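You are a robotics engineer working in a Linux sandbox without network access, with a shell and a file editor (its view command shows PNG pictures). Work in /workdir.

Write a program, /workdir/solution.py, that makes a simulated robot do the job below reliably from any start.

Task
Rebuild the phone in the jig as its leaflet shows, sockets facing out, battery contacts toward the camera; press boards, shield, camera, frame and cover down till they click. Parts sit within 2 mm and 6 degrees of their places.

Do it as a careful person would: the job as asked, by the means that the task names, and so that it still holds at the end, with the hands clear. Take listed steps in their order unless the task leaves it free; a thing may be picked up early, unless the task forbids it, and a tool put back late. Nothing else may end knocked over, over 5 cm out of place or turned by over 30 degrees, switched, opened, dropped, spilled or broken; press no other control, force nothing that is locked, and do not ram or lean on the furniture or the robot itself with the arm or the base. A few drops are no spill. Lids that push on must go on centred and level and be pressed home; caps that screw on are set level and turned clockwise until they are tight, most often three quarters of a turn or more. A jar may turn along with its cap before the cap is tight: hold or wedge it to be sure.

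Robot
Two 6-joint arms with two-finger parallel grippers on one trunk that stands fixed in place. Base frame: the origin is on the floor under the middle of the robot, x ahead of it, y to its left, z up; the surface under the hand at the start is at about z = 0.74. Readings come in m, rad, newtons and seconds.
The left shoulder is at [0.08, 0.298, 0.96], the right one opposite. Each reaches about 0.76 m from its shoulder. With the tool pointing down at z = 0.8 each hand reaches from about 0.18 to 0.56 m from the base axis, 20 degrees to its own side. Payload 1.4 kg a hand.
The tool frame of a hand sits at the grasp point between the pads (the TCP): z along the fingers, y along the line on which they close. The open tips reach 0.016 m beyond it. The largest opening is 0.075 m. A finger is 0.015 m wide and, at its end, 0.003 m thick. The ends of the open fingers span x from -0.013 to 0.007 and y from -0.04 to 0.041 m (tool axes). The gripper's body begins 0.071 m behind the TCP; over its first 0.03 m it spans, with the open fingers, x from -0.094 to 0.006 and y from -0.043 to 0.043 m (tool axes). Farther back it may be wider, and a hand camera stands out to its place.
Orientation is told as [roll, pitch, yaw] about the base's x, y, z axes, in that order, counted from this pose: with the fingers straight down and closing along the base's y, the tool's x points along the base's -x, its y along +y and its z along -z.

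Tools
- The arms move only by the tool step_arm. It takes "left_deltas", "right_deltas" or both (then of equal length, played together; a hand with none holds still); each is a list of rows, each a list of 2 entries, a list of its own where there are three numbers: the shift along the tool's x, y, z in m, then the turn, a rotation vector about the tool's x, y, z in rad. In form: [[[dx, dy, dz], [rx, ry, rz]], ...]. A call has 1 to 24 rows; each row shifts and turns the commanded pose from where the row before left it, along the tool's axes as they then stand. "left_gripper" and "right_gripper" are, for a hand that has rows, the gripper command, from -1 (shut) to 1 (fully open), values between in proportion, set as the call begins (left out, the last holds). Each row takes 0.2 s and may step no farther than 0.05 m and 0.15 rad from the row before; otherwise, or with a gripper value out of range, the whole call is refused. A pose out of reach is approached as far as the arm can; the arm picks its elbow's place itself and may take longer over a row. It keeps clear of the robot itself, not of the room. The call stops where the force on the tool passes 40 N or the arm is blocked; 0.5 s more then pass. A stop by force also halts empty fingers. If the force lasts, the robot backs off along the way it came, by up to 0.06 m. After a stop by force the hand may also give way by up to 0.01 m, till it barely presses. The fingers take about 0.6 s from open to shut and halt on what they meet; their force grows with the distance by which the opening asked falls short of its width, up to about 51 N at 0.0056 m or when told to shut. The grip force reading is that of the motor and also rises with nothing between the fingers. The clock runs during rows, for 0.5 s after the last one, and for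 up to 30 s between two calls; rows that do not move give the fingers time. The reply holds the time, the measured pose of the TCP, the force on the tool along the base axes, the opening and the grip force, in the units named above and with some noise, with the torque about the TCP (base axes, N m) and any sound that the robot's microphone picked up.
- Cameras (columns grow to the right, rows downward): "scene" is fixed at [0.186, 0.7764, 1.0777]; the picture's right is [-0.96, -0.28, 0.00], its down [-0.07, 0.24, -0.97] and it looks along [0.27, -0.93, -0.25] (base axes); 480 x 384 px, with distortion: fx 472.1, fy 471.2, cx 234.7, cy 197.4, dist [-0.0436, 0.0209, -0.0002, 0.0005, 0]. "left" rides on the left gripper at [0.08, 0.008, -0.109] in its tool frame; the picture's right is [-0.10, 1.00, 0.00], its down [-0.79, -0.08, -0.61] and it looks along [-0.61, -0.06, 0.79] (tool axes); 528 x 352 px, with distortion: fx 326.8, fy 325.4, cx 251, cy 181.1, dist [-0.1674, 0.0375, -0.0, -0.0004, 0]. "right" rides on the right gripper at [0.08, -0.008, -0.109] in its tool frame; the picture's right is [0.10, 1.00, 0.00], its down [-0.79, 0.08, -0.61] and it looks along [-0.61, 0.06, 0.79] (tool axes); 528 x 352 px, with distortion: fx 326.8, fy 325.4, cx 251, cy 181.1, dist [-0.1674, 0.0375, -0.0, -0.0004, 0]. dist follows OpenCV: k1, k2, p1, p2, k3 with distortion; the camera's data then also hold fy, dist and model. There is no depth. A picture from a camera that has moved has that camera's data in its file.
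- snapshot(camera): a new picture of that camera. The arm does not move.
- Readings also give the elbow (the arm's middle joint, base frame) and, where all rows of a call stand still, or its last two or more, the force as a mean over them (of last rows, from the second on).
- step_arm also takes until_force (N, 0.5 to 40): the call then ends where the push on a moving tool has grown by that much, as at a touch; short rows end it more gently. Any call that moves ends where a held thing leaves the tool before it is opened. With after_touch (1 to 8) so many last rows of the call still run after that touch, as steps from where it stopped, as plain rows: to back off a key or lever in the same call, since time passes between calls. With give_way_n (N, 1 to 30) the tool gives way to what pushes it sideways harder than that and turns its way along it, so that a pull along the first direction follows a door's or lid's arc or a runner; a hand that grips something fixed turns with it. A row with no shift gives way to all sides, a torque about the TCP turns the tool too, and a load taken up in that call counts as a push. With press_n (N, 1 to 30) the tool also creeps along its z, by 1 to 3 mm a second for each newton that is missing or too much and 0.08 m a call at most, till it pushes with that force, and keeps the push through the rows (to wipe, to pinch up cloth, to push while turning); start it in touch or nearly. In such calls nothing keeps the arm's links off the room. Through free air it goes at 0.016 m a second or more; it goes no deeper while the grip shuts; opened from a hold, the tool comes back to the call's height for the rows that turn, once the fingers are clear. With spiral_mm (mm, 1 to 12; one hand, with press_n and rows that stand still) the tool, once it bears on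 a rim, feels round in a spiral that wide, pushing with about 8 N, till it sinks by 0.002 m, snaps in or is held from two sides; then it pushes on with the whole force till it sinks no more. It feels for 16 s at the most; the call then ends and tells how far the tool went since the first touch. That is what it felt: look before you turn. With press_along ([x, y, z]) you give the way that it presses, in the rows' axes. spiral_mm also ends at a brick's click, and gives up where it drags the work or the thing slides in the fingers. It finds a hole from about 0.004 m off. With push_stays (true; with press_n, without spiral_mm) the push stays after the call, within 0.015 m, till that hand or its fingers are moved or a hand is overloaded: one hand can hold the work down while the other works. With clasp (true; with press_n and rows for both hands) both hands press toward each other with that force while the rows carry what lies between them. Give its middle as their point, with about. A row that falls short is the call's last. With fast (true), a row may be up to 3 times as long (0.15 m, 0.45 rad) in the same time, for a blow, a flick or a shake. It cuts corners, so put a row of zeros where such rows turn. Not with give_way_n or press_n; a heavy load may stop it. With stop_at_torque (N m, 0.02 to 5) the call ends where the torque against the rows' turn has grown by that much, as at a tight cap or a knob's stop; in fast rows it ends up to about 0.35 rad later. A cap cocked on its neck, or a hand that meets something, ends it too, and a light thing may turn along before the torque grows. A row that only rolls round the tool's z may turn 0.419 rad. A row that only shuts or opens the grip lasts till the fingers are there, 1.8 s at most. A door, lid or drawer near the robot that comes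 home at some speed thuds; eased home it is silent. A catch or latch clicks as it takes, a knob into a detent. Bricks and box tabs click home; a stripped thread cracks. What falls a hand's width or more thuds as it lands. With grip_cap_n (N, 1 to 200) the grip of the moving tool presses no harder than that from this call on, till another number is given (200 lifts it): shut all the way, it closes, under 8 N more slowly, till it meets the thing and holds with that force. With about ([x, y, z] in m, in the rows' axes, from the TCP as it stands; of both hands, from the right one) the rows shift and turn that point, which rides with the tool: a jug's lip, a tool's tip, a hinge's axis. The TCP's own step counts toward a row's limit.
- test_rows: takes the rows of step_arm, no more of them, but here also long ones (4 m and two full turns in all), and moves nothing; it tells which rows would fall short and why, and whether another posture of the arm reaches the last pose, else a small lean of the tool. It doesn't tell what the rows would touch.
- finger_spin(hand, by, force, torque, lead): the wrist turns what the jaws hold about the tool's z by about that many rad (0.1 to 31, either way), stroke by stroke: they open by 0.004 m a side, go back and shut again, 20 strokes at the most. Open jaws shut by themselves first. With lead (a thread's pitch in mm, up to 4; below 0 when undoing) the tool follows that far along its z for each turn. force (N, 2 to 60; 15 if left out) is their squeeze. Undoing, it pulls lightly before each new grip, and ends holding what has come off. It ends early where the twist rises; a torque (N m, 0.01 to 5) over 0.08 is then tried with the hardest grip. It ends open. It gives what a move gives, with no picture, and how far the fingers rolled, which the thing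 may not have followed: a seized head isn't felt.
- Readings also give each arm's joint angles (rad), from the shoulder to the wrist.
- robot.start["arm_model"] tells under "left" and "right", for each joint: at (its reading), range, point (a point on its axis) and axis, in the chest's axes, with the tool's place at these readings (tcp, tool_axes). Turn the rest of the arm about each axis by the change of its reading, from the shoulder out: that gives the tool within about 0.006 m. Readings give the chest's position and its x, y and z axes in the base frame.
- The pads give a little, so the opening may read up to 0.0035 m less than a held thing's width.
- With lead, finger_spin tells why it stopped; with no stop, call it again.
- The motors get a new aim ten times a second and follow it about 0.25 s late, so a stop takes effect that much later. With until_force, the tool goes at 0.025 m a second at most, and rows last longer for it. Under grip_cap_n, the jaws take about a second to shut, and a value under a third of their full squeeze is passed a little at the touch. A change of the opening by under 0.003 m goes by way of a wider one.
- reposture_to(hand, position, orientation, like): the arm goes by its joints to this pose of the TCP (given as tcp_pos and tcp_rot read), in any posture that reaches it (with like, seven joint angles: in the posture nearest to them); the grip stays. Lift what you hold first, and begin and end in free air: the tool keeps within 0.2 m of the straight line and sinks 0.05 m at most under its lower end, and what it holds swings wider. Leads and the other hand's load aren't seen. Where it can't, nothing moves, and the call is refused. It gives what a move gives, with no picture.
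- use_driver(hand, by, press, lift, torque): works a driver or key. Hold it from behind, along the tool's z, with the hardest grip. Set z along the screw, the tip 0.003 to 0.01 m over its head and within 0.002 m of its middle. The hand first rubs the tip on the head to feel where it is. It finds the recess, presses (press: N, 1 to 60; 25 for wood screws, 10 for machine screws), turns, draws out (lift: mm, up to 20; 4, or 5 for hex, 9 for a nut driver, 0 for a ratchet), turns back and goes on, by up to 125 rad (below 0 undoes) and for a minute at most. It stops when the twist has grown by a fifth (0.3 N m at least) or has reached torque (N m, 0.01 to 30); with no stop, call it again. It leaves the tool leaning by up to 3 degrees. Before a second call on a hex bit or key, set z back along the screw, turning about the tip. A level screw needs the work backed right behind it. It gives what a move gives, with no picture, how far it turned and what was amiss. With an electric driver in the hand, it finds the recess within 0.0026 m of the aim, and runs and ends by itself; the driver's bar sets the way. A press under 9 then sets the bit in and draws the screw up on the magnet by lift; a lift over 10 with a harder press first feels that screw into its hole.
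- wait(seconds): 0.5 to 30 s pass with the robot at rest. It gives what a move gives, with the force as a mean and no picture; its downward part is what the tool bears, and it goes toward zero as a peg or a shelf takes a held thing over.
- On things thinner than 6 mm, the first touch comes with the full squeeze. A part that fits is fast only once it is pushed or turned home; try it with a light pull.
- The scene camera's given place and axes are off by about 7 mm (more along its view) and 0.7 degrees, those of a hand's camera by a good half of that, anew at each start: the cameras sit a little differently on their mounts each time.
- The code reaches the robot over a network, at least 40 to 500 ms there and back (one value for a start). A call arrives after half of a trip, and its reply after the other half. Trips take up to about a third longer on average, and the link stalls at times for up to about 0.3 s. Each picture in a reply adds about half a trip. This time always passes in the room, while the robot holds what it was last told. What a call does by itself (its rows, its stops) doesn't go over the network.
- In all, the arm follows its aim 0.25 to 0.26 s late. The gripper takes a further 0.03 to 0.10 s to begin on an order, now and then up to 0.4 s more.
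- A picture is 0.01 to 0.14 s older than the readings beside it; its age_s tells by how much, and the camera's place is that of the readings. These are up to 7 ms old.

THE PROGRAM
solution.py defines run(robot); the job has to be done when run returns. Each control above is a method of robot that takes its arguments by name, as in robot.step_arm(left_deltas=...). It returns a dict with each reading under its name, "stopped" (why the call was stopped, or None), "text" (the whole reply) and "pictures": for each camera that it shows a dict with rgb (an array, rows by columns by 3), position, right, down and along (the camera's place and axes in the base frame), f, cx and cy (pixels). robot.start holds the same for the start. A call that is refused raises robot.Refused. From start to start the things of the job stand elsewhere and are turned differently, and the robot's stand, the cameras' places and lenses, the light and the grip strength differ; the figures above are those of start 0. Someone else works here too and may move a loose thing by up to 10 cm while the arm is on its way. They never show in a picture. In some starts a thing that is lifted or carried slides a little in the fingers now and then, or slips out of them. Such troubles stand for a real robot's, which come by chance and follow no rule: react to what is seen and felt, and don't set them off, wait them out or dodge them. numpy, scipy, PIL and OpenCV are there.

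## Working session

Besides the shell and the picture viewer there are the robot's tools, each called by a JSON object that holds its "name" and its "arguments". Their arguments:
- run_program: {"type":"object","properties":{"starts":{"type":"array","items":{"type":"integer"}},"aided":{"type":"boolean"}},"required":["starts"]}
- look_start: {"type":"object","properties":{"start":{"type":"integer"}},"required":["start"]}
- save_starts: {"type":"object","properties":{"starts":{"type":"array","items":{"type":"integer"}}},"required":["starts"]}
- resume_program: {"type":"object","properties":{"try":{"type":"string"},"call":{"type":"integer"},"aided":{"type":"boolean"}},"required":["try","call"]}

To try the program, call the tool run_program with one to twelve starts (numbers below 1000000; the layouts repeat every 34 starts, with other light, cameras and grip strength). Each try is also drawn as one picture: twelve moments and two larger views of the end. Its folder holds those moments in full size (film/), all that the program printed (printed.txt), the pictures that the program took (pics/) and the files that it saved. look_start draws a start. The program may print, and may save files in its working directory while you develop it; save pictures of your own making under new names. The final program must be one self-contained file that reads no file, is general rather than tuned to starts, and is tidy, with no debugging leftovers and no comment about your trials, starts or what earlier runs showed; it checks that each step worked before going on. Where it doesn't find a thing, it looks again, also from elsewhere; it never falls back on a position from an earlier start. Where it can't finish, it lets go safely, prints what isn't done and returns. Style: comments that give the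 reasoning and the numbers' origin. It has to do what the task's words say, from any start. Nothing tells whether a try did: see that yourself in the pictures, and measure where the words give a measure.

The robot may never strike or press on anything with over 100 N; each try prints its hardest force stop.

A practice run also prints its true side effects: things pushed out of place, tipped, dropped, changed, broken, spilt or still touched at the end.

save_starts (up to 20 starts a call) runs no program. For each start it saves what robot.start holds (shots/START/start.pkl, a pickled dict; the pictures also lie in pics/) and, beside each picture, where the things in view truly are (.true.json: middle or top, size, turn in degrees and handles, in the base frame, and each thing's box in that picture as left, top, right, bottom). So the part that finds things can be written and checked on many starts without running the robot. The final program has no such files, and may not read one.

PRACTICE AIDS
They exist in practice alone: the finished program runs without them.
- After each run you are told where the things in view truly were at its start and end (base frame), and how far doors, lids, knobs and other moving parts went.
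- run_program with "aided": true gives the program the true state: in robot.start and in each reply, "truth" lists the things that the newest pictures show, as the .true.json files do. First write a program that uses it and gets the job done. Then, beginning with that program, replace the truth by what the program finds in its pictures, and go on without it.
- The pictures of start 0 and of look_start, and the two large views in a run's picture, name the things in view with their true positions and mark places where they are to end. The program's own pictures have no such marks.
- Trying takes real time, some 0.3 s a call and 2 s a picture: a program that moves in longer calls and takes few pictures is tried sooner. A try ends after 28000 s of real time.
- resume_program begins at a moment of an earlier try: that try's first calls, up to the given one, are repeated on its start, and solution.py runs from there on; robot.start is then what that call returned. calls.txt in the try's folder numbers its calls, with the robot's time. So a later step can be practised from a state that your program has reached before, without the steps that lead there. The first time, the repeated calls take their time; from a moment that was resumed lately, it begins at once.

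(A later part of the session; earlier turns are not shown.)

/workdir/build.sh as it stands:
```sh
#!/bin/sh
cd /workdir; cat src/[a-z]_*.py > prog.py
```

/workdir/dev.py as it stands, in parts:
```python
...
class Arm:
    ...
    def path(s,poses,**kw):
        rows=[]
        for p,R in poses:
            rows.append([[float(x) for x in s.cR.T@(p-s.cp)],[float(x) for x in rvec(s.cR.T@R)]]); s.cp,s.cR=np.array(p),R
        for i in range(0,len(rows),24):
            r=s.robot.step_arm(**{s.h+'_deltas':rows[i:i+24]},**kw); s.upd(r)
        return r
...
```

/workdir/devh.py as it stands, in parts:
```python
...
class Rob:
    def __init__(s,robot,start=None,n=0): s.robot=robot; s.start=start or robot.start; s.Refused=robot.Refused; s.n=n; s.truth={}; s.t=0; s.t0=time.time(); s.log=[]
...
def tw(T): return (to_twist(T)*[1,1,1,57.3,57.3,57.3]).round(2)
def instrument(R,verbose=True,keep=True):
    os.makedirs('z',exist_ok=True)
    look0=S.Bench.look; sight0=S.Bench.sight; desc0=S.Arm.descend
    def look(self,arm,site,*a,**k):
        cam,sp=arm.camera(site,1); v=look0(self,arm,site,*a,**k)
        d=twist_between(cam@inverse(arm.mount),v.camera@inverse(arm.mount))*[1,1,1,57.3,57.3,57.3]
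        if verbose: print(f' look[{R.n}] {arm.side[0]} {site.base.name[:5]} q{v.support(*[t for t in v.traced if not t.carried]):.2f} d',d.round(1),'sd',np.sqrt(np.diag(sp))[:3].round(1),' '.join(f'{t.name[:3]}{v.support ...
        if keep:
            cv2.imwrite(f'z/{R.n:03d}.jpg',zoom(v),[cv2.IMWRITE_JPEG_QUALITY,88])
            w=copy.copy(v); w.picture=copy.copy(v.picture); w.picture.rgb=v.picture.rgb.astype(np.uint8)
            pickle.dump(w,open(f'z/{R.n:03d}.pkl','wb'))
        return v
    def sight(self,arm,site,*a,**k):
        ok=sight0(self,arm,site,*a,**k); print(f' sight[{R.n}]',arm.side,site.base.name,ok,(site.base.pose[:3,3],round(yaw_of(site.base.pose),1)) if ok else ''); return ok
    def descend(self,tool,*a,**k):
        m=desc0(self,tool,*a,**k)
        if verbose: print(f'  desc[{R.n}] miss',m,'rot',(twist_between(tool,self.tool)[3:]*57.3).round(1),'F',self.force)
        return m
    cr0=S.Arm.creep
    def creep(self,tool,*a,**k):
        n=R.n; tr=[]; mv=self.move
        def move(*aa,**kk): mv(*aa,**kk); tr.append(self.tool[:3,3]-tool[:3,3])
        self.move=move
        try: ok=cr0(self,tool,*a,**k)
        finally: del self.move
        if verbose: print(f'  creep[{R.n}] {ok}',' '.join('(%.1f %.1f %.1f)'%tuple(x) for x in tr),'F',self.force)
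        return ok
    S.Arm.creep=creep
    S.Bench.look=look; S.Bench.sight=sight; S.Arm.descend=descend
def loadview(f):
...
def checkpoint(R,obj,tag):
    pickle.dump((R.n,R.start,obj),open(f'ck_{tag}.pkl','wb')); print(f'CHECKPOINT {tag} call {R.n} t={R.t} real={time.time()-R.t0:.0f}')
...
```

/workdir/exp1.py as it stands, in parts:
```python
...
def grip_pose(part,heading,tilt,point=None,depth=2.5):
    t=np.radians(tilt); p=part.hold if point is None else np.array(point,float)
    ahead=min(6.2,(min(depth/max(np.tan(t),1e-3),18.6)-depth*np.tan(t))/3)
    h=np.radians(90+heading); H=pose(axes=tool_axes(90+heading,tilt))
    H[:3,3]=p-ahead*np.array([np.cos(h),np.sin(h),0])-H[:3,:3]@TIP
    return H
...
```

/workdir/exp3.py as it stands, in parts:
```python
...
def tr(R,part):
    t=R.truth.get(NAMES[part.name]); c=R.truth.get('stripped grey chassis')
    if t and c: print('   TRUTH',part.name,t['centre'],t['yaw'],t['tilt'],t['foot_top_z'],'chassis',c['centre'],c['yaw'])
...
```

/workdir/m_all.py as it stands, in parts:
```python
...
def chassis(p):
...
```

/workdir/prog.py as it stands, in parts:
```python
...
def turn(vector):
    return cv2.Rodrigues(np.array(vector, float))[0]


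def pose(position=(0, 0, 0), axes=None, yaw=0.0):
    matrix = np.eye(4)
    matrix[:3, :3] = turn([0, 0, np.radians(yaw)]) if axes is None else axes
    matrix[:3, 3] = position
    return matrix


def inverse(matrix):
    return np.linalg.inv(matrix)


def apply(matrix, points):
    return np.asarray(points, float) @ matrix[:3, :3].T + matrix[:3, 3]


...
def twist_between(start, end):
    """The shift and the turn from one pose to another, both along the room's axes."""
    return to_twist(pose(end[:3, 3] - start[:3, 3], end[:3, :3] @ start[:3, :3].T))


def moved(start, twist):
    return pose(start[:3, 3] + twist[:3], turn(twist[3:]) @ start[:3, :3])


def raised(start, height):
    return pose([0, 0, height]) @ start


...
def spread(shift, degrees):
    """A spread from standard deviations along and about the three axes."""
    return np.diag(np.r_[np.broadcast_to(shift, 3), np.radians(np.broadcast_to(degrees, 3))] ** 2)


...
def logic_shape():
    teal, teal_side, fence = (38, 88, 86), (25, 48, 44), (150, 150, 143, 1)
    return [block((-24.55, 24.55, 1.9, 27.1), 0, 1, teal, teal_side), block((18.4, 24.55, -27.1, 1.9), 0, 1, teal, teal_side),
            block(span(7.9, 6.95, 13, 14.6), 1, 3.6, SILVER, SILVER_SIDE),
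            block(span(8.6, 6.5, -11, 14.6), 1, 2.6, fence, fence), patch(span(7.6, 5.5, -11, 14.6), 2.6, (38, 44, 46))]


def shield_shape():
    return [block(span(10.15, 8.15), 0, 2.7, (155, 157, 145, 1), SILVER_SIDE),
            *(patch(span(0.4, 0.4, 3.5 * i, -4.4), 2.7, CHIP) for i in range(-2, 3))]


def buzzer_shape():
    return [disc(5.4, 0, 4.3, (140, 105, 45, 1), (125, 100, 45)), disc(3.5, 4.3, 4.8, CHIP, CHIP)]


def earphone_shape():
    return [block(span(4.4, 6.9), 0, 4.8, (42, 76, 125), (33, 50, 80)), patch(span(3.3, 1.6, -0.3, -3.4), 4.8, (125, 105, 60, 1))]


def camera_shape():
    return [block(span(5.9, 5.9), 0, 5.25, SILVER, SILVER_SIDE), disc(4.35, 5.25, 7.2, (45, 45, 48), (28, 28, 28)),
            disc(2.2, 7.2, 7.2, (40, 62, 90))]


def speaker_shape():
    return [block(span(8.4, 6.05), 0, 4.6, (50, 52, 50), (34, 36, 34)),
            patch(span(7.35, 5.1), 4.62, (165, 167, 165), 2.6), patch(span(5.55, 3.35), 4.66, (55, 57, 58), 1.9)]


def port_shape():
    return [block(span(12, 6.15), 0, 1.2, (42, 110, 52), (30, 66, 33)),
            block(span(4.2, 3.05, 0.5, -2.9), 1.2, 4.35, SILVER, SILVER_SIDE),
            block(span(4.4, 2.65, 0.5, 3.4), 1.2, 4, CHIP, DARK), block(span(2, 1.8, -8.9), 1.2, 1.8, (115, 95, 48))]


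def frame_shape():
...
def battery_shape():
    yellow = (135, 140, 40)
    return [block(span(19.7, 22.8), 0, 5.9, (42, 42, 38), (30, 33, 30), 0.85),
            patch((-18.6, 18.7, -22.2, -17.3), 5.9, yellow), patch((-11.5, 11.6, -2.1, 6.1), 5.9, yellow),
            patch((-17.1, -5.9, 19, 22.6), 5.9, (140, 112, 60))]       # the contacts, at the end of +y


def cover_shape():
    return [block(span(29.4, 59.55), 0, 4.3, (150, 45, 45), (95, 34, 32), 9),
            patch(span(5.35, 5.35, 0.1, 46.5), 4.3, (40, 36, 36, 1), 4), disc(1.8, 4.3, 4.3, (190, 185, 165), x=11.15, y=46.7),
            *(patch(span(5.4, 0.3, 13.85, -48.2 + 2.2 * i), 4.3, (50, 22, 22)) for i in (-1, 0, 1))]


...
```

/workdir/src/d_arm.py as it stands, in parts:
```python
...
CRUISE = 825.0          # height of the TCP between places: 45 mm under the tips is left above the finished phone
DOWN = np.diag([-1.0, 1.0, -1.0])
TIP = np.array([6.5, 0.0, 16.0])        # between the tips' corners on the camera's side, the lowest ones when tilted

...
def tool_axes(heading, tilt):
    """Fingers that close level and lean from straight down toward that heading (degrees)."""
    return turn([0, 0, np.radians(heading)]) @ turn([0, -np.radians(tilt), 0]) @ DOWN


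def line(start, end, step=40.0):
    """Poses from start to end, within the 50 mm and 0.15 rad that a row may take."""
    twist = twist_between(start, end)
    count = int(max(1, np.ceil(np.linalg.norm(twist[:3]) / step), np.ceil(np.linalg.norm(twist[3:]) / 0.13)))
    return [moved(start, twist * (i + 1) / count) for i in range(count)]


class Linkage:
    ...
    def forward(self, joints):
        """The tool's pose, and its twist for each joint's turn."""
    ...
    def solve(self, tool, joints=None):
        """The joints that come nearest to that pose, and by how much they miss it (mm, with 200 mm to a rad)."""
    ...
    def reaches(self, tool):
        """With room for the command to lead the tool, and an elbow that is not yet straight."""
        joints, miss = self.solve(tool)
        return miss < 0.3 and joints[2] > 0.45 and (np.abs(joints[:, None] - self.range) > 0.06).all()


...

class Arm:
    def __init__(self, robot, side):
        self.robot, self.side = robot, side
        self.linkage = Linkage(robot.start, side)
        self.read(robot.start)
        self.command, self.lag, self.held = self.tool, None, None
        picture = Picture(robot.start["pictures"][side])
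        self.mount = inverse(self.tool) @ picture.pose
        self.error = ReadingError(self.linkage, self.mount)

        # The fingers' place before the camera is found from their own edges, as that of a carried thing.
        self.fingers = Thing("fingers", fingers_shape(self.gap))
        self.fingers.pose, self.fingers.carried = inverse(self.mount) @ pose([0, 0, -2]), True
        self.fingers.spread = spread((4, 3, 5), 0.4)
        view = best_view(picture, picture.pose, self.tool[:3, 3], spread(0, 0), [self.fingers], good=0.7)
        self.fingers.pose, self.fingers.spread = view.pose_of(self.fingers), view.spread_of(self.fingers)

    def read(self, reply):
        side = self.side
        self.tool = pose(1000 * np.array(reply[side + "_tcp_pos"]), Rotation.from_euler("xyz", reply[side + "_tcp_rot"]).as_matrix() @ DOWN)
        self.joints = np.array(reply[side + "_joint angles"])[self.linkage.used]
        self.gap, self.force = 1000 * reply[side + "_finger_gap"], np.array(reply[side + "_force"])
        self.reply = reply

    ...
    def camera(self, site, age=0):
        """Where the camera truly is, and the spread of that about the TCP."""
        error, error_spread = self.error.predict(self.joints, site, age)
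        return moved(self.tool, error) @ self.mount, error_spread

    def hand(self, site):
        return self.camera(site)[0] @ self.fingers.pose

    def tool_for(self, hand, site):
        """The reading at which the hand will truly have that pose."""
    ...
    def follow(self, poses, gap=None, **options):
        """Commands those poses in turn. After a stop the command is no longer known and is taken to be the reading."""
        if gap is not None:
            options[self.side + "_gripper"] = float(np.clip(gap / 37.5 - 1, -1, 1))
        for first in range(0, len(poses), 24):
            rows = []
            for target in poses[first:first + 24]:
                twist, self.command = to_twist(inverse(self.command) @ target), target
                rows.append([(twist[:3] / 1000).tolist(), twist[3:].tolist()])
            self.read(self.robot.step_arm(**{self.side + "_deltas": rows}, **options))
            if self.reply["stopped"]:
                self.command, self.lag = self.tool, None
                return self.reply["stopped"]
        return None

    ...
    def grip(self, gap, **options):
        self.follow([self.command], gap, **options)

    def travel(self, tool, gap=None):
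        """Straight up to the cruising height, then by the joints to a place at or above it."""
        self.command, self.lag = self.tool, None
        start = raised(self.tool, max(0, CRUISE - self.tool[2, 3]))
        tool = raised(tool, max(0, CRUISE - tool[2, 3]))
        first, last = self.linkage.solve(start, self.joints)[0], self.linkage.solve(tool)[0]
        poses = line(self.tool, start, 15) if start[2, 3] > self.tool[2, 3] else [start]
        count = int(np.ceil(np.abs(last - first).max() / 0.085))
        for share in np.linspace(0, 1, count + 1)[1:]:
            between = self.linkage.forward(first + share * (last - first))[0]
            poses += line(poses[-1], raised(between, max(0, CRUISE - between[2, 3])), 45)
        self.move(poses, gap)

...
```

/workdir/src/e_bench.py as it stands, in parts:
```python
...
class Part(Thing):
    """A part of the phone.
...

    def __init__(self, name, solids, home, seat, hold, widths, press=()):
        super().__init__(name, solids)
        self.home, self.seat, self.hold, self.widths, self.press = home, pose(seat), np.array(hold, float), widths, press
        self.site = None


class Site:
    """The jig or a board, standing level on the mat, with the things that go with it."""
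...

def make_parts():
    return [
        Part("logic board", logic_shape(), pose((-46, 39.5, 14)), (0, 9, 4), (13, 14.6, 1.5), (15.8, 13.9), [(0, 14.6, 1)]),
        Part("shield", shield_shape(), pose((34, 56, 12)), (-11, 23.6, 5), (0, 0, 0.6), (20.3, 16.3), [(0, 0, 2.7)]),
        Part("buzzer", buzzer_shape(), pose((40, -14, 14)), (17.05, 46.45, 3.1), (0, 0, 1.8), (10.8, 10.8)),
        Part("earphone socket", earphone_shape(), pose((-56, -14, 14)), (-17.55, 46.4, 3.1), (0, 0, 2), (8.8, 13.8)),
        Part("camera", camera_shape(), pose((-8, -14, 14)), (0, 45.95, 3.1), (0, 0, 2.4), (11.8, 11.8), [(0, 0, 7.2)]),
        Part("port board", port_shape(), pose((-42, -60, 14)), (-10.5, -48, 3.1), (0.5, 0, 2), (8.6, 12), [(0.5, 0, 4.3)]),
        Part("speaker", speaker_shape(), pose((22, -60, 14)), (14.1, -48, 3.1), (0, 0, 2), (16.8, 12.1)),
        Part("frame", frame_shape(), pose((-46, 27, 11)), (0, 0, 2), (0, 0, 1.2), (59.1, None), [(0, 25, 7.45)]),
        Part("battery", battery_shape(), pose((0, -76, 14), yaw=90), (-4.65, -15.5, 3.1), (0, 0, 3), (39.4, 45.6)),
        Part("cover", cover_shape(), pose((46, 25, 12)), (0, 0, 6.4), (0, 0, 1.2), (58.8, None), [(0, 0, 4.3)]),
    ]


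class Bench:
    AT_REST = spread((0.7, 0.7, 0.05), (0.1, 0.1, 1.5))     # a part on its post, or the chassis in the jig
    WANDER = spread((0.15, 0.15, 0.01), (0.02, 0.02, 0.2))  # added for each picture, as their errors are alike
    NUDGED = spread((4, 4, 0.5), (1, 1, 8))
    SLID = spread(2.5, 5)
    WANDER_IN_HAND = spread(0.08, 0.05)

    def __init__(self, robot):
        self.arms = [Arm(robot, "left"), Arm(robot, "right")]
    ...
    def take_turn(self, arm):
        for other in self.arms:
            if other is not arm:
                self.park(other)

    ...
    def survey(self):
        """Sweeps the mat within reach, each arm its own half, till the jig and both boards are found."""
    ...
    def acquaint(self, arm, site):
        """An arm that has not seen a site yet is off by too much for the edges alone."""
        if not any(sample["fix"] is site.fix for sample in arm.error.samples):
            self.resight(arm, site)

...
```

View /workdir/v/a.png

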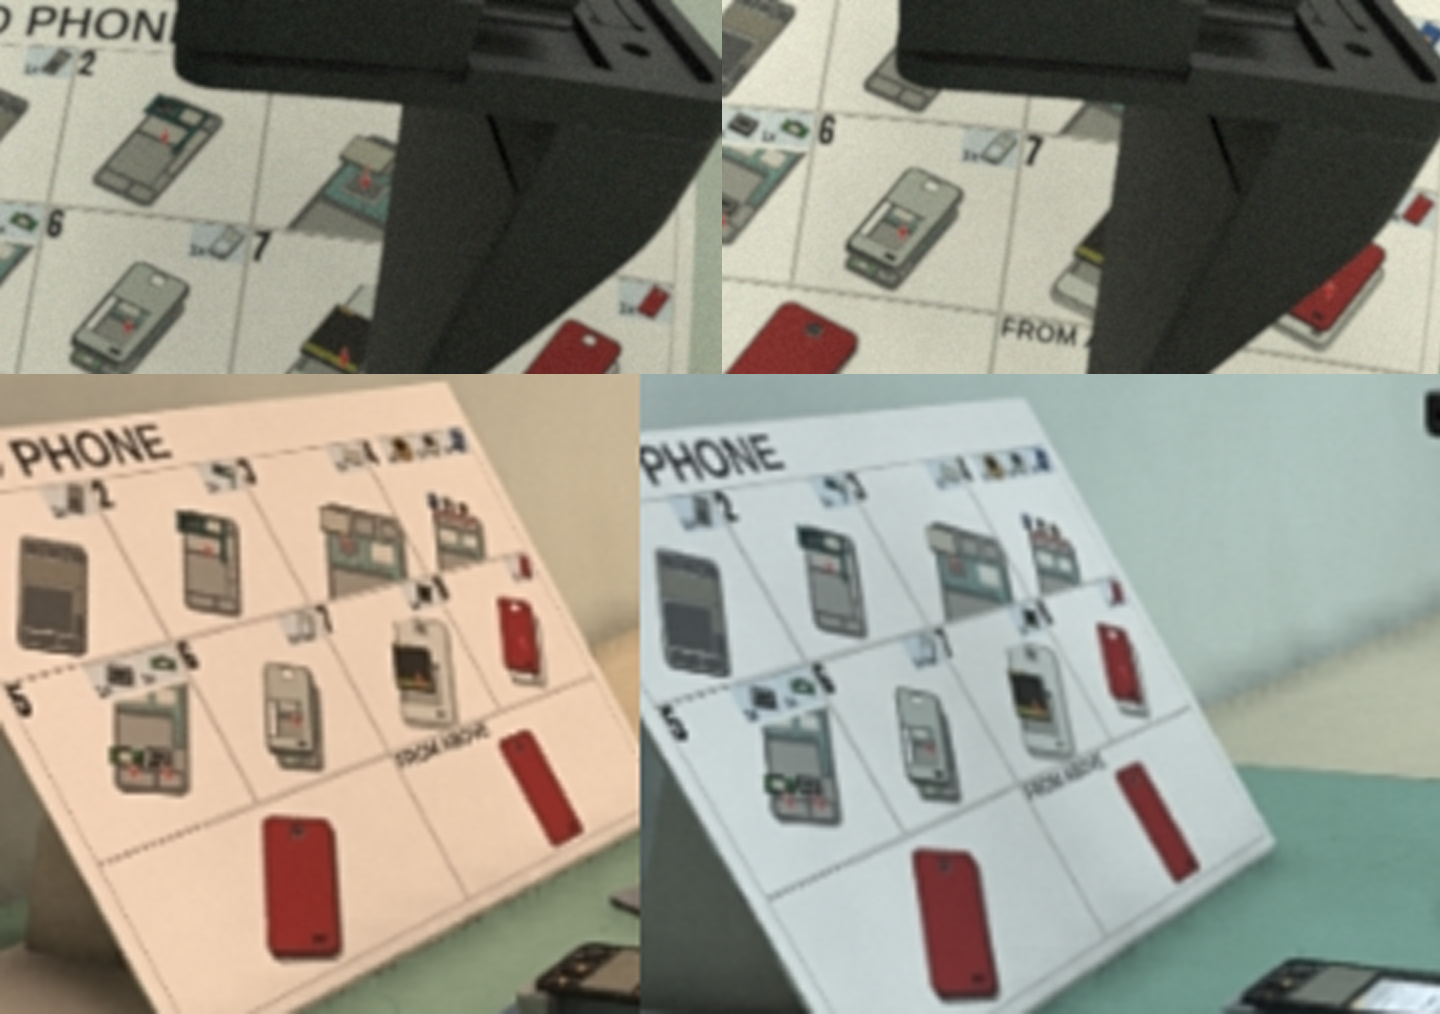

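```bash
cd /workdir; python3 - <<'EOF'
import re
s=open('src/d_arm.py').read()
a=s.index('    def descend(self'); 
s=s[:a]+'''    def creep(self, tool, sideways, upright, angle=0.02, steps=16):
        """Comes to a reading in small steps.

        The joints stick and then jump by 1 to 3 mm at the tips, so each step only adds part of
        what is missing to the command, till one of the jumps ends near enough.
        """
        for _ in range(steps):
            miss = twist_between(self.tool, tool)
            if np.hypot(*miss[:2]) < sideways and abs(miss[2]) < upright and np.abs(miss[3:]).max() < angle:
                return True
            step = miss * [0.8, 0.8, 0.6, 0.5, 0.5, 0.5]
            self.move(line(self.command, moved(self.command, step), 2.5))
        return False

    def command_turned(self, change):
        joints = self.linkage.solve(self.command, self.joints)[0]
        return self.linkage.forward(joints + change)[0] @ inverse(self.linkage.forward(joints)[0]) @ self.command

    def bear(self, force, step=6):
        """Has the fingertips push with that force (N).

        Merely lowering the command would bend the soft wrist and let the tips slide off. So each
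        joint's command leads by its share of the torque, divided by its stiffness.
        """
        tool, jacobian = self.linkage.forward(self.joints)
        change, self.load = force - self.load, np.array(force, float)
        torque = jacobian.T @ np.r_[change, np.cross(tool[:3, :3] @ TIP, change)]
        target = self.command_turned(torque / self.STIFFNESS)
        self.move(line(self.command, target, step) + [target])

    def lift(self, height):
        """Rises from among the parts. The shoulder has the most friction; it goes first, or the tips would swing out."""
        first = self.command_turned([0, -0.035, 0, 0, 0, 0])
        self.move([first] + line(first, raised(self.command, height + 10), 10))
'''
s=s.replace("self.command, self.lag, self.held = self.tool, None, None","self.command, self.load, self.held = self.tool, np.zeros(3), None")
s=s.replace("self.command, self.lag = self.tool, None\n                return","self.command, self.load = self.tool, np.zeros(3)\n                return")
s=s.replace("        self.command, self.lag = self.tool, None\n        start = raised(self.tool, max(0, CRUISE - self.tool[2, 3]))","        start = raised(self.command, max(0, CRUISE - self.command[2, 3]))")
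s=s.replace("poses = line(self.tool, start, 15) if start[2, 3] > self.tool[2, 3] else [start]","poses = line(self.command, start, 15)")
s=s.replace("class Arm:\n","class Arm:\n    STIFFNESS = 1000 * np.array([80, 80, 80, 12, 10, 10])       # N mm a rad, from the force read at known leads\n\n")
s=s.replace("TIP = np.array([6.5, 0.0, 16.0])        # between the tips' corners on the camera's side, the lowest ones when tilted",
"# Between the tips' corners on the camera's side, the lowest ones when tilted. They touch 1.4 mm beyond their visible end.\nTIP = np.array([6.5, 0.0, 17.4])")
open('src/d_arm.py','w').write(s)
s=open('devh.py').read()
a=s.index("    def descend(self,tool"); b=s.index("    cr0=")
s=s[:a]+s[b:]; s=s.replace("; desc0=S.Arm.descend","").replace("; S.Arm.descend=descend","")
open('devh.py','w').write(s)
s=open('src/e_bench.py').read()
a=s.index('def make_parts'); b=s.index('class Bench')
s=s[:a]+'''def make_parts():
    return [
        Part("logic board", logic_shape(), pose((-46, 39.5, 14)), (0, 9, 4), (13, 14.6, 1.5), (15.8, 13.9), 0, [(0, 14.6, 1)]),
        Part("shield", shield_shape(), pose((34, 56, 12)), (-11, 23.6, 5), (0, 0, 0.5), (20.3, 16.3), -1, [(0, 0, 2.7)]),
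        Part("camera", camera_shape(), pose((-8, -14, 14)), (0, 45.95, 3.1), (0, 0, 2.1), (11.8, 11.8), 1, [(0, 0, 7.2)]),
        Part("buzzer", buzzer_shape(), pose((40, -14, 14)), (17.05, 46.45, 3.1), (0, 0, 1.6), (10.8, 10.8), 1),
        Part("earphone socket", earphone_shape(), pose((-56, -14, 14)), (-17.55, 46.4, 3.1), (0, 0, 1.8), (8.8, 13.8), 1),
        Part("port board", port_shape(), pose((-42, -60, 14)), (-10.5, -48, 3.1), (0.5, 0, 1.8), (8.6, 12), 1, [(0.5, 0, 4.3)]),
        Part("speaker", speaker_shape(), pose((22, -60, 14)), (14.1, -48, 3.1), (0, 0, 1.8), (16.8, 12.1), 1),
        Part("frame", frame_shape(), pose((-46, 27, 11)), (0, 0, 2), (0, 0, 0.5), (59.1, None), -1, [(0, 25, 7.45)]),
        Part("battery", battery_shape(), pose((0, -76, 14), yaw=90), (-4.65, -15.5, 3.1), (0, 0, 3), (39.4, 45.6), 1),
        Part("cover", cover_shape(), pose((46, 25, 12)), (0, 0, 6.4), (0, 0, 0.5), (58.8, None), -1, [(0, 0, 4.3)]),
    ]


'''+s[b:]
s=s.replace("def __init__(self, name, solids, home, seat, hold, widths, press=()):","def __init__(self, name, solids, home, seat, hold, widths, fit, press=()):").replace("        self.site = None\n\n\nclass Site","        self.fit, self.site = fit, None\n\n\nclass Site")
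open('src/e_bench.py','w').write(s)
EOF
cat > exp6.py <<'EOF'
from devh import *
from exp1 import grip_pose
from exp3 import tr
import traceback
def entry(part,arm):
    sx=1 if arm.side=='left' else -1
    low=part.corners[part.corners[:,2]<0.01]; size=np.ptp(low,axis=0)[:2]
    slope=part.fit*np.maximum(1.4/(size-1),0.03)*[sx,1]
    R=turn([slope[1],-slope[0],0]); T=pose(axes=R)
    T[:3,3]=[abs(part.fit)*1.0*sx,abs(part.fit)*1.6,-apply(T,low)[:,2].min()]
    return T
def plan(b,part,headings=(0,),arms=None):
    out=[]
    for arm in arms or b.arms:
        for hd in headings:
            for tilt in range(25,51,5):
                G=grip_pose(part,hd,tilt)
                tools=[arm.tool_for(T@G,s) for T,s in((part.pose,part.site),(b.chassis.pose@part.seat@entry(part,arm),b.jig))]
                if all(arm.linkage.reaches(t) for t in tools):
                    el=min(arm.linkage.solve(t)[0][2] for t in tools)
                    out.append((tilt+abs(hd)/10+40*max(0,1.0-el),arm,hd,tilt))
    return min(out,key=lambda a:a[0])[1:]
def pick(b,arm,part,hd,tilt,force=20):
    site=part.site; G=grip_pose(part,hd,tilt); w=part.widths[(hd//90)%2]
    b.take_turn(arm); b.acquaint(arm,site)
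    gap=min(75,w+(5 if 'logic' in part.name else 8))
    arm.travel(arm.tool_for(raised(part.pose@G,50),site),gap); b.look(arm,site)
    arm.move(line(arm.command,arm.tool_for(raised(part.pose@G,12),site),8))
    arm.creep(arm.tool_for(raised(part.pose@G,7),site),1.5,2); b.look(arm,site)
    arm.creep(arm.tool_for(raised(part.pose@G,4),site),1,1.5)
    for i in range(4):
        arm.creep(arm.tool_for(part.pose@G,site),1.0,0.5); v=b.look(arm,site)
        e=tw(inverse(part.pose)@arm.hand(site)@inverse(G)); print('hand vs plan',e)
        if abs(e[2])<0.6 and abs(e[0])<1: break
    t0=arm.tool
    arm.grip(0,grip_cap_n=force); print('gap',arm.gap,arm.reply[arm.side+'_finger_force'],'moved',twist_between(t0,arm.tool)[:3])
    part.spread=spread((1,1,.12),(1.5,1.5,2)); v=b.look(arm,site)
    print('closed: tip in part',apply(inverse(part.pose)@arm.hand(site),TIP),tw(inverse(part.pose)@arm.hand(site)@inverse(G))[3:])
    part.pose=inverse(arm.camera(site)[0])@part.pose; part.carried=True; site.parts.remove(part); arm.held=part; part.site=None
    part.spread=part.spread+spread(.15,.7)
    arm.lift(35); v=b.look(arm,site); print('lifted: tip in part',apply(inverse(part.pose)@arm.fingers.pose,TIP),tw(inverse(part.pose)@arm.fingers.pose@inverse(G))[3:],arm.gap,np.sqrt(np.diag(part.spread))*[1,1,1,57,57,57])
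def off(b,arm,part): return tw(inverse(b.chassis.pose@part.seat)@(arm.camera(b.jig)[0]@part.pose if part.carried else part.pose))
def aim(b,arm,part,dz,E):
    return arm.tool_for(raised(b.chassis.pose@part.seat@E,dz)@inverse(part.pose)@arm.fingers.pose,b.jig)
def hover(b,arm,part,E):
    b.acquaint(arm,b.jig)
    arm.travel(aim(b,arm,part,45,E)); b.look(arm,b.jig)
    arm.move(line(arm.command,aim(b,arm,part,14,E),8))
    arm.creep(aim(b,arm,part,9,E),1.5,2); b.look(arm,b.jig)
    arm.creep(aim(b,arm,part,3.5,E),1,1.2); b.look(arm,b.jig); print('hover',off(b,arm,part),'entry',tw(E))
def land(b,arm,part,E):
    arm.creep(aim(b,arm,part,0.6,E),0.6,0.6,steps=12); b.look(arm,b.jig); print('landed',off(b,arm,part),arm.force)
    C=b.chassis.pose[:3,:3]; sx=1 if arm.side=='left' else -1
    F=lambda lat,down: C@np.array([-0.6*sx*lat,-0.8*lat,-down])
    arm.bear(F(0,1.5)); b.look(arm,b.jig); print('N1.5',off(b,arm,part),arm.force)
    if part.fit:
        for lat in (1,2,3):
            arm.bear(F(lat,1.5)); b.look(arm,b.jig); print('lat',lat,off(b,arm,part),arm.force)
    arm.bear(F(0.5*abs(part.fit),0)); b.look(arm,b.jig); print('eased',off(b,arm,part),arm.force)
def release(b,arm,part,w):
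    part.pose=arm.camera(b.jig)[0]@part.pose; part.carried=False; arm.held=None; part.site=b.jig; b.jig.parts.append(part)
    arm.grip(arm.gap+4); part.spread=spread((.7,.7,.7),(6,6,2)); b.look(arm,b.jig); print('released',off(b,arm,part),arm.gap)
    arm.load=np.zeros(3)
    arm.lift(45); part.spread=spread((.7,.7,.7),(3,3,2)); b.look(arm,b.jig); print('cleared',off(b,arm,part))
def press(b,arm,part,tilt,point,forces=(2,4,6,9,13,18)):
    H=pose(axes=tool_axes(90,tilt)); H[:3,3]=np.array(point)-H[:3,:3]@TIP
    T=lambda dz: arm.tool_for(raised(part.pose@H,dz),b.jig)
    arm.move(line(arm.command,T(12),10),0); arm.creep(T(6),1,2); b.look(arm,b.jig); arm.creep(T(0.8),1,0.8)
    for f in forces:
        arm.bear(np.array([0,0,-f])); print('press',f,arm.force)
        if 'heard' in arm.reply['text']: break
    arm.bear(np.zeros(3),15); b.look(arm,b.jig); print('tip',apply(inverse(part.pose)@arm.hand(b.jig),TIP))
    arm.lift(45); part.spread=spread((.7,.7,.7),(3,3,2)); b.look(arm,b.jig); print('pressed',off(b,arm,part))
def one(R,b,i):
    part=b.parts[i]; print('=====',part.name,R.n,R.t)
    arm,hd,tilt=plan(b,part,(0,-90,90) if part.name=='battery' else (0,)); print(arm.side,hd,tilt)
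    E=entry(part,arm); pick(b,arm,part,hd,tilt); hover(b,arm,part,E); tr(R,part)
    checkpoint(R,b,f'{i}h'); n=len(R.log)
    land(b,arm,part,E); tr(R,part)
    release(b,arm,part,part.widths[(hd//90)%2]); tr(R,part)
    if part.press and not any('snap' in l[3].get('text','') for l in R.log[n:]):
        press(b,arm,part,tilt,part.press[0]); tr(R,part)
    checkpoint(R,b,f'{i}e')
def run(robot):
    R=Rob(robot); instrument(R); b=Bench(R); b.survey()
    try:
        for i in range(7): one(R,b,i)
    except Exception: traceback.print_exc(file=sys.stdout)
    print('\n'*60)
EOF
cat > solution.py <<'EOF'
import sys; sys.path.insert(0,'/workdir')
from exp6 import run
EOF
./build.sh; python3 -c "
from exp6 import *
class A: side='left'
for p in make_parts(): print(p.name,tw(entry(p,A)))"
```

```text
logic board [ 0.  0. -0.  0.  0.  0.]
shield [ 1.    1.6   1.48 -5.24  4.16  0.  ]
camera [ 1.    1.6   1.52  7.43 -7.43  0.  ]
buzzer [ 1.    1.6   1.08  8.19 -8.19  0.  ]
earphone socket [  1.     1.6    1.53   6.27 -10.28   0.  ]
port board [ 1.    1.6   1.49  7.1  -3.49  0.  ]
speaker [ 1.    1.6   1.5   7.23 -5.08  0.  ]
frame [ 1.    1.6   2.51 -1.72  1.72  0.  ]
battery [ 1.    1.6   1.42  1.8  -2.09  0.  ]
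cover [ 1.    1.6   2.51 -1.72  1.72  0.  ]
```

{"name": "run_program", "arguments": {"starts": [0], "aided": true}}

```text
start 0: the program ran to its end; ended at 612 s after 520 calls; force stops 0; side effects: none; picture: runs/017_start0/film.png
truly, at the start (base frame, m): blue earphone socket middle [0.48, 0.293, 0.756], turned -121.0 degrees; round gold buzzer motor middle [0.431, 0.211, 0.756], turned -121.0 degrees; black ringer speaker middle [0.4, 0.25, 0.756], turned -121.0 degrees; slim black battery middle [0.437, -0.091, 0.757], turned -30.0 degrees; teal logic board middle [0.521, 0.257, 0.756], turned -121.0 degrees; silver shield cover middle [0.494, 0.18, 0.753], turned -121.0 degrees; square camera module middle [0.455, 0.252, 0.758], turned -121.0 degrees; green port board middle [0.433, 0.305, 0.756], turned -121.0 degrees; white middle frame middle [0.549, -0.102, 0.755], turned -120.0 degrees; red back cover middle [0.502, -0.181, 0.755], turned -120.0 degrees; white parts board middle [0.463, 0.238, 0.747], turned -121.0 degrees; cracked display middle [0.453, 0.453, 0.756], turned -90.0 degrees; black spares board middle [0.453, 0.453, 0.747], turned -90.0 degrees; grey parts board middle [0.503, -0.129, 0.749], turned -120.0 degrees; stripped grey chassis middle [0.523, 0.048, 0.767], turned -90.0 degrees; red scrap tray middle [0.578, 0.438, 0.75], turned -90.0 degrees
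truly, at the end (base frame, m): blue earphone socket middle [0.57, 0.066, 0.771], turned -94.0 degrees; round gold buzzer motor middle [0.57, 0.031, 0.77], turned -82.0 degrees; black ringer speaker middle [0.475, 0.034, 0.77], turned -90.0 degrees; slim black battery middle [0.437, -0.091, 0.757], turned -30.0 degrees; teal logic board middle [0.532, 0.048, 0.77], turned -90.0 degrees; silver shield cover middle [0.547, 0.059, 0.771], turned -97.0 degrees; square camera module middle [0.569, 0.048, 0.772], turned -88.0 degrees; green port board middle [0.475, 0.059, 0.77], turned -91.0 degrees; white middle frame middle [0.549, -0.102, 0.755], turned -120.0 degrees; red back cover middle [0.502, -0.181, 0.755], turned -120.0 degrees; stripped grey chassis middle [0.523, 0.048, 0.767], turned -90.0 degrees; grey parts board middle [0.503, -0.129, 0.749], turned -120.0 degrees; white parts board middle [0.463, 0.238, 0.747], turned -121.0 degrees; phone rebuild leaflet middle [0.782, -0.071, 0.873], turned -96.0 degrees; red scrap tray middle [0.578, 0.438, 0.75], turned -90.0 degrees
 creep[498] True (-0.2 0.9 2.2) (-0.8 0.3 0.1) F [0.7 0.5 0.9]
 look[499] l jig q0.56 d [ 0.2  0.3  0.   0.  -0.   0.1] sd [0.3 0.3 0.3] jig0.64 cha0.54 log0.40 shi0.66 buz0.10 ear0.35 por0.49 fin0.69 spe0.51
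hover [ 0.29  1.02  5.25  7.39 -5.    0.09] entry [ 1.    1.6   1.5   7.23 -5.08  0.  ]
   TRUTH speaker [0.476, 0.034, 0.775] -90.0 10 [0.771, 0.779] chassis [0.523, 0.048, 0.767] -90.0
CHECKPOINT 6h call 499 t=571.2 real=745
  creep[505] True (-1.1 0.9 0.2) (-1.1 0.8 0.1) (-1.2 0.8 -0.3) (-0.7 0.6 -0.3) (0.0 0.6 0.2) (0.2 0.5 0.0) F [-3.8  2.8  2.3]
 look[506] l jig q0.57 d [-0.4 -0.6 -0.3  0.  -0.1 -0. ] sd [0.3 0.3 0.3] jig0.64 cha0.53 log0.39 shi0.65 buz0.44 ear0.37 por0.50 fin0.67 spe0.46
landed [ 0.7   1.12  1.91  7.23 -4.79 -0.07] [-3.8  2.8  2.3]
 look[508] l jig q0.58 d [ 0.5  0.3  0.6  0.  -0.1  0. ] sd [0.3 0.3 0.3] jig0.64 cha0.53 log0.41 shi0.65 buz0.37 ear0.36 por0.54 fin0.66 spe0.42
N1.5 [ 0.46  1.16  1.69  7.22 -4.66 -0.06] [-2.4  3.4  3.2]
 look[510] l jig q0.58 d [-0.3 -0.5  0.1  0.  -0.1 -0. ] sd [0.3 0.3 0.3] jig0.63 cha0.54 log0.42 shi0.63 buz0.26 ear0.37 por0.55 fin0.67 spe0.41
lat 1 [ 0.34  1.22  1.6   7.3  -4.57  0.01] [-2.   1.4  3.7]
 look[512] l jig q0.58 d [ 0.6  0.1  0.4 -0.  -0.1  0. ] sd [0.3 0.3 0.3] jig0.64 cha0.55 log0.41 shi0.64 buz0.29 ear0.33 por0.55 fin0.67 spe0.43
lat 2 [ 0.33  1.08  1.64  7.3  -4.49  0.04] [-0.4  1.5  4.7]
 look[514] l jig q0.58 d [-0.2 -0.9  0.4 -0.  -0.1 -0. ] sd [0.3 0.3 0.3] jig0.64 cha0.53 log0.40 shi0.66 buz0.27 ear0.33 por0.56 fin0.68 spe0.41
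lat 3 [ 0.3   1.12  1.54  7.3  -4.43  0.12] [ 0.1 -1.3  4.4]
 look[516] l jig q0.58 d [-0.5  0.  -0.8  0.1  0.1 -0.1] sd [0.3 0.3 0.3] jig0.64 cha0.54 log0.40 shi0.64 buz0.52 ear0.33 por0.54 fin0.66 spe0.45
eased [ 0.3   1.14  1.52  7.53 -4.48  0.13] [-2.1  1.   2. ]
   TRUTH speaker [0.476, 0.033, 0.771] -90.0 10 [0.767, 0.775] chassis [0.523, 0.048, 0.767] -90.0
 look[518] l jig q0.58 d [-0.3 -0.5 -0.2  0.   0.  -0. ] sd [0.3 0.3 0.3] jig0.63 cha0.56 log0.42 shi0.64 buz0.57 ear0.38 por0.47 spe0.58 fin0.67
released [ 0.39  0.52 -0.25  1.1  -0.14  0.26] 20.1
 look[520] l jig q0.65 d [ 0.2  0.9 -1.   0.2  0.3  0.1] sd [0.4 0.4 0.4] jig0.64 cha0.62 log0.75 shi0.62 cam0.51 buz0.07 ear0.49 por0.58 spe0.83 fin0.73
cleared [ 0.41  0.53 -0.46 -1.2   0.6   0.44]
   TRUTH speaker [0.475, 0.034, 0.77] -90.0 0 [0.767, 0.772] chassis [0.523, 0.048, 0.767] -90.0
CHECKPOINT 6e call 520 t=611.8 real=826
```

```bash
cd /workdir; grep -v "^ look\|^  creep\|^$" runs/017_start0/printed.txt | cut -c1-200
```

```text
 sight[3] left jig True (array([539.2 ,  37.07, 764.  ]), np.float64(-89.5))
 sight[3] left white board True (array([460.53, 229.89, 740.  ]), np.float64(-119.9))
 sight[3] left grey board True (array([ 506.78, -136.28,  740.  ]), np.float64(-118.7))
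===== logic board 3 4.5
left 0 25
hand vs plan [-1.25  0.91 -0.42 -0.1  -0.04 -0.08]
hand vs plan [-1.09  0.54 -0.85  0.6   0.31 -0.1 ]
hand vs plan [-3.56  5.83  0.83  1.32 -1.99  0.1 ]
hand vs plan [-0.84  1.64 -0.74  0.51  0.33 -0.28]
gap 15.2 19.4 moved [-0.1  0.8  0.1]
closed: tip in part [12.93 14.86  0.83] [ 0.48  0.17 -0.17]
lifted: tip in part [12.94 14.93  1.01] [ 0.69 -0.21 -0.29] 15.2 [0.04 0.17 0.13 0.16 0.17 0.15]
hover [ 0.49  0.2   2.52 -0.25  0.14  0.08] entry [ 0.  0. -0.  0.  0.  0.]
   TRUTH logic board [0.532, 0.048, 0.773] -90.0 0 [0.77, 0.775] chassis [0.523, 0.048, 0.767] -90.0
CHECKPOINT 0h call 77 t=86.5 real=99
   [79] stopped=None ['heard: snap']
landed [ 0.11 -0.25  0.43  0.03  0.04  0.28] [-3.9  3.2  0.3]
N1.5 [ 0.05 -0.09  0.3  -0.07  0.11  0.29] [-0.2  0.5  2.2]
eased [ 0.05 -0.15  0.39 -0.14  0.25  0.35] [-2.1  1.4 -0.8]
   TRUTH logic board [0.532, 0.048, 0.771] -90.0 0 [0.769, 0.773] chassis [0.523, 0.048, 0.767] -90.0
released [ 0.09 -0.2   0.4  -0.17  0.15  0.29] 19.8
cleared [ 0.02  0.21  0.2  -0.07  0.19  0.07]
   TRUTH logic board [0.532, 0.048, 0.77] -90.0 0 [0.768, 0.772] chassis [0.523, 0.048, 0.767] -90.0
CHECKPOINT 0e call 94 t=102.2 real=118
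===== shield 94 102.2
left 0 30
hand vs plan [-0.42  0.94 -0.06  0.11 -0.05 -0.09]
gap 19.8 16.9 moved [ 0.3 -0.4  0.1]
closed: tip in part [-0.08  0.37  0.63] [ 0.42 -0.07 -0.01]
lifted: tip in part [-0.07  0.29  0.59] [0.17 0.18 0.28] 19.8 [0.15 0.31 0.16 0.58 0.8  1.14]
hover [ 0.97  0.48  4.65 -5.22  4.35  0.12] entry [ 1.    1.6   1.48 -5.24  4.16  0.  ]
   TRUTH shield [0.548, 0.058, 0.775] -90.0 7 [0.772, 0.778] chassis [0.523, 0.048, 0.767] -90.0
CHECKPOINT 1h call 140 t=150.0 real=169
landed [ 2.48  0.74  2.39 -5.13  3.96 -0.36] [-6.2  4.7  0.7]
N1.5 [ 2.41  0.66  1.88 -5.27  3.94 -0.39] [-4.1  3.1  1.8]
lat 1 [ 2.28  0.58  1.51 -5.14  4.06 -0.62] [-0.9  0.8  3.5]
lat 2 [ 1.35 -0.44  1.54 -5.4   4.42 -0.64] [ 0.2 -0.8  3.6]
lat 3 [ 0.   -1.12  1.51 -5.57  4.77 -0.83] [-1.8  0.9  3.1]
eased [-0.14 -0.73  1.59 -5.33  4.74 -0.74] [-1.9  1.2  1.7]
   TRUTH shield [0.546, 0.059, 0.772] -91.0 6 [0.769, 0.775] chassis [0.523, 0.048, 0.767] -90.0
released [ 0.53 -0.55  1.91  0.63  0.14 -0.74] 23.900000000000002
cleared [-0.23 -0.34  2.27  1.07  3.85 -5.12]
   TRUTH shield [0.546, 0.06, 0.773] -100.0 0 [0.771, 0.774] chassis [0.523, 0.048, 0.767] -90.0
press 2 [-3.8  0.3 -0.3]
press 4 [ 0.7 -1.   1.8]
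press 6 [ 2.6 -3.   3.7]
   [175] stopped=None ['heard: snap']
press 9 [-0.3  0.1  4.4]
tip [ 0.96 -1.19  1.92]
pressed [-0.23 -1.97  2.08  0.05  1.02 -5.74]
   TRUTH shield [0.546, 0.059, 0.771] -96.0 0 [0.77, 0.773] chassis [0.523, 0.048, 0.767] -90.0
CHECKPOINT 1e call 179 t=200.7 real=246
===== camera 179 200.7
left 0 25
hand vs plan [ 1.44  0.39 -0.49  0.3  -0.3  -0.2 ]
hand vs plan [-0.67 -1.4  -1.25 -0.25 -0.06  0.17]
hand vs plan [-0.83 -0.9   0.36  0.14  0.14  0.14]
gap 10.9 22.9 moved [-0.4  0.  -0.1]
closed: tip in part [-0.05 -2.77  2.38] [-0.02  0.15  0.71]
lifted: tip in part [-0.05 -2.81  2.38] [0.   0.19 0.79] 10.9 [0.16 0.27 0.17 0.95 1.15 1.4 ]
hover [ 1.46  1.91  5.25  7.65 -7.47  0.24] entry [ 1.    1.6   1.52  7.43 -7.43  0.  ]
   TRUTH camera [0.57, 0.048, 0.776] -89.0 11 [0.771, 0.782] chassis [0.523, 0.048, 0.767] -90.0
CHECKPOINT 2h call 243 t=264.0 real=328
landed [ 0.8   0.46  1.31  7.42 -7.18  0.15] [-4.4  2.4  0.5]
N1.5 [ 0.85  0.64  1.04  7.57 -7.12  0.13] [-3.   0.4  1.2]
lat 1 [ 0.68  0.36  0.66  7.67 -6.89  0.02] [ 0.4 -0.3  1.9]
lat 2 [ 0.2  -0.3   0.71  7.45 -6.58  0.1 ] [-1.8  0.7  2. ]
lat 3 [-0.07 -0.44  0.58  7.41 -6.49  0.1 ] [-1.4  1.3  2.7]
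eased [ 0.57  0.6   1.13  7.86 -6.57  0.09] [-0.4  1.7  1.1]
   TRUTH camera [0.569, 0.049, 0.772] -89.0 10 [0.767, 0.777] chassis [0.523, 0.048, 0.767] -90.0
released [ 0.76  0.71  1.04  2.66 -1.82  0.05] 14.9
cleared [ 0.17  0.58  0.77  1.92 -1.16 -0.34]
   TRUTH camera [0.568, 0.049, 0.772] -92.0 0 [0.769, 0.776] chassis [0.523, 0.048, 0.767] -90.0
   [268] stopped=None ['heard: snap']
press 2 [-1.1  1.1  1.5]
tip [-1.1   0.49  7.  ]
pressed [ 0.06 -0.57  0.92  1.71 -0.46 -1.46]
   TRUTH camera [0.569, 0.048, 0.771] -91.0 0 [0.767, 0.775] chassis [0.523, 0.048, 0.767] -90.0
CHECKPOINT 2e call 272 t=294.8 real=381
===== buzzer 272 294.8
left 0 25
hand vs plan [-0.07 -0.12 -0.01 -0.   -0.12 -0.2 ]
gap 9.9 19.5 moved [ 0.5 -0.2 -0.2]
closed: tip in part [-0.21 -0.93  1.25] [ 0.33  0.21 -0.18]
lifted: tip in part [-0.18 -0.93  1.21] [-0.14  0.38 -0.18] 9.9 [0.13 0.27 0.17 1.04 1.31 2.11]
hover [ 0.52 -1.16  3.1   7.46 -7.78  0.34] entry [ 1.    1.6   1.08  8.19 -8.19  0.  ]
   TRUTH buzzer [0.568, 0.031, 0.773] -90.0 11 [0.769, 0.776] chassis [0.523, 0.048, 0.767] -90.0
CHECKPOINT 3h call 310 t=336.8 real=439
landed [ 2.18  0.87  2.14  7.92 -8.24 -0.21] [-1.7  1.4  0.2]
N1.5 [ 1.77  0.62  1.85  7.69 -8.2  -0.42] [-0.4  0.4  0.7]
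lat 1 [ 1.66  0.83  1.68  7.59 -8.18 -0.38] [ 0.5 -0.5  1.5]
lat 2 [ 1.59  0.91  1.62  7.73 -8.12 -0.39] [ 4.2 -2.4  1.3]
lat 3 [ 1.55  0.82  1.61  7.63 -8.08 -0.44] [ 2.8 -2.5  0.9]
eased [ 1.25  0.44  2.24  7.48 -8.06 -0.44] [ 2.4 -1.6  0.6]
   TRUTH buzzer [0.569, 0.03, 0.772] -91.0 11 [0.768, 0.775] chassis [0.523, 0.048, 0.767] -90.0
released [ 0.52  0.15  0.77  0.36 -8.79 -0.98] 13.899999999999999
cleared [ 0.45  0.04  0.73  1.58 -7.34 -0.94]
   TRUTH buzzer [0.569, 0.031, 0.77] -92.0 4 [0.768, 0.773] chassis [0.523, 0.048, 0.767] -90.0
CHECKPOINT 3e call 330 t=357.4 real=470
===== earphone socket 330 357.4
left 0 25
hand vs plan [ 0.11 -1.22 -1.27 -0.08 -0.13 -0.03]
hand vs plan [-0.35 -0.56 -0.45 -0.04 -0.13  0.03]
gap 8.1 23.4 moved [-1.2  0.3 -1. ]
closed: tip in part [-0.12 -3.21  0.42] [ 0.   -0.02  0.23]
lifted: tip in part [-0.12 -3.2   0.41] [ 0.12 -0.04  0.21] 8.1 [0.26 0.28 0.17 0.83 1.32 1.79]
hover [ -0.57   1.92   5.4    6.18 -10.04   0.42] entry [  1.     1.6    1.53   6.27 -10.28   0.  ]
   TRUTH earphone socket [0.57, 0.067, 0.775] -90.0 12 [0.771, 0.779] chassis [0.523, 0.048, 0.767] -90.0
CHECKPOINT 4h call 379 t=407.4 real=511
landed [  2.29   2.35   1.9    6.76 -10.28  -0.03] [ 1.2 -0.2  0.7]
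N1.5 [  2.33   2.29   1.76   6.75 -10.24  -0.03] [0.7 0.  2.9]
lat 1 [  2.3    2.25   1.73   6.8  -10.24   0.02] [ 2.2 -1.4  3.6]
lat 2 [  2.29   1.98   1.71   6.78 -10.15  -0.02] [ 2.7 -2.   3.8]
lat 3 [  2.15   1.26   1.81   6.71 -10.06  -0.03] [ 0.  -0.3  2.7]
eased [  2.29   0.89   1.86   6.8  -10.23  -0.03] [ 4.  -1.8  0.5]
   TRUTH earphone socket [0.569, 0.064, 0.772] -91.0 13 [0.768, 0.776] chassis [0.523, 0.048, 0.767] -90.0
   [403] stopped=None ['heard: pop']
released [ 2.81  0.59  1.12  1.31 -9.02  0.1 ] 11.799999999999999
cleared [  2.73   0.43   0.99   0.56 -10.44   0.56]
   TRUTH earphone socket [0.569, 0.064, 0.771] -90.0 14 [0.767, 0.774] chassis [0.523, 0.048, 0.767] -90.0
CHECKPOINT 4e call 406 t=443.3 real=567
===== port board 406 443.3
left 0 25
hand vs plan [ 1.41 -0.46 -0.05  0.08 -0.29 -0.03]
hand vs plan [ 0.41 -0.02  0.12  0.09 -0.04 -0.01]
gap 8.4 19.2 moved [2.8 0.9 0.3]
closed: tip in part [ 0.37 -0.43  2.08] [-0.66 -0.11  0.26]
lifted: tip in part [ 0.39 -0.39  2.1 ] [-1.02 -0.11 -0.  ] 8.4 [0.09 0.23 0.16 0.65 0.67 0.84]
hover [ 1.13  2.56  5.73  7.52 -3.62  0.44] entry [ 1.    1.6   1.49  7.1  -3.49  0.  ]
   TRUTH port board [0.477, 0.058, 0.776] -90.0 7 [0.772, 0.779] chassis [0.523, 0.048, 0.767] -90.0
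CHECKPOINT 5h call 446 t=489.5 real=619
landed [ 0.68  1.24  2.11  7.03 -3.37 -0.29] [-2.5  1.6  1.3]
N1.5 [ 0.6   0.39  0.82  6.5  -3.33 -0.55] [-2.2  1.9  1.7]
lat 1 [ 0.36  0.03  0.72  6.37 -3.11 -0.58] [-1.3  1.2  2.2]
lat 2 [ 0.12 -0.03  0.59  6.24 -3.16 -0.71] [-0.9  1.2  2.6]
lat 3 [-0.24 -0.15  0.46  6.1  -3.12 -0.67] [ 1.  -1.3  2.8]
   [465] stopped=None ['heard: snap']
eased [ 0.04  1.51 -0.73  6.25 -2.95 -0.34] [-0.7  0.9  0.1]
   TRUTH port board [0.474, 0.059, 0.77] -90.0 5 [0.767, 0.774] chassis [0.523, 0.048, 0.769] -90.0
released [ 0.16  1.61 -0.34  6.22 -1.17  0.02] 12.4
cleared [ 0.21  1.51 -0.52  7.97  0.42  0.06]
   TRUTH port board [0.475, 0.058, 0.77] -90.0 0 [0.767, 0.772] chassis [0.523, 0.048, 0.767] -90.0
CHECKPOINT 5e call 470 t=531.6 real=701
===== speaker 470 531.6
left 0 25
hand vs plan [ 0.54  0.1   0.21  0.19  0.02 -0.25]
gap 16.1 19.6 moved [ 0.1  0.2 -0.7]
closed: tip in part [-0.05 -1.29  1.34] [ 1.07 -0.15 -0.32]
lifted: tip in part [-0.04 -1.26  1.35] [ 1.36 -0.05 -0.31] 16.1 [0.14 0.26 0.16 0.58 0.91 1.38]
hover [ 0.29  1.02  5.25  7.39 -5.    0.09] entry [ 1.    1.6   1.5   7.23 -5.08  0.  ]
   TRUTH speaker [0.476, 0.034, 0.775] -90.0 10 [0.771, 0.779] chassis [0.523, 0.048, 0.767] -90.0
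CHECKPOINT 6h call 499 t=571.2 real=745
landed [ 0.7   1.12  1.91  7.23 -4.79 -0.07] [-3.8  2.8  2.3]
N1.5 [ 0.46  1.16  1.69  7.22 -4.66 -0.06] [-2.4  3.4  3.2]
lat 1 [ 0.34  1.22  1.6   7.3  -4.57  0.01] [-2.   1.4  3.7]
lat 2 [ 0.33  1.08  1.64  7.3  -4.49  0.04] [-0.4  1.5  4.7]
lat 3 [ 0.3   1.12  1.54  7.3  -4.43  0.12] [ 0.1 -1.3  4.4]
eased [ 0.3   1.14  1.52  7.53 -4.48  0.13] [-2.1  1.   2. ]
   TRUTH speaker [0.476, 0.033, 0.771] -90.0 10 [0.767, 0.775] chassis [0.523, 0.048, 0.767] -90.0
released [ 0.39  0.52 -0.25  1.1  -0.14  0.26] 20.1
cleared [ 0.41  0.53 -0.46 -1.2   0.6   0.44]
   TRUTH speaker [0.475, 0.034, 0.77] -90.0 0 [0.767, 0.772] chassis [0.523, 0.048, 0.767] -90.0
CHECKPOINT 6e call 520 t=611.8 real=826
```

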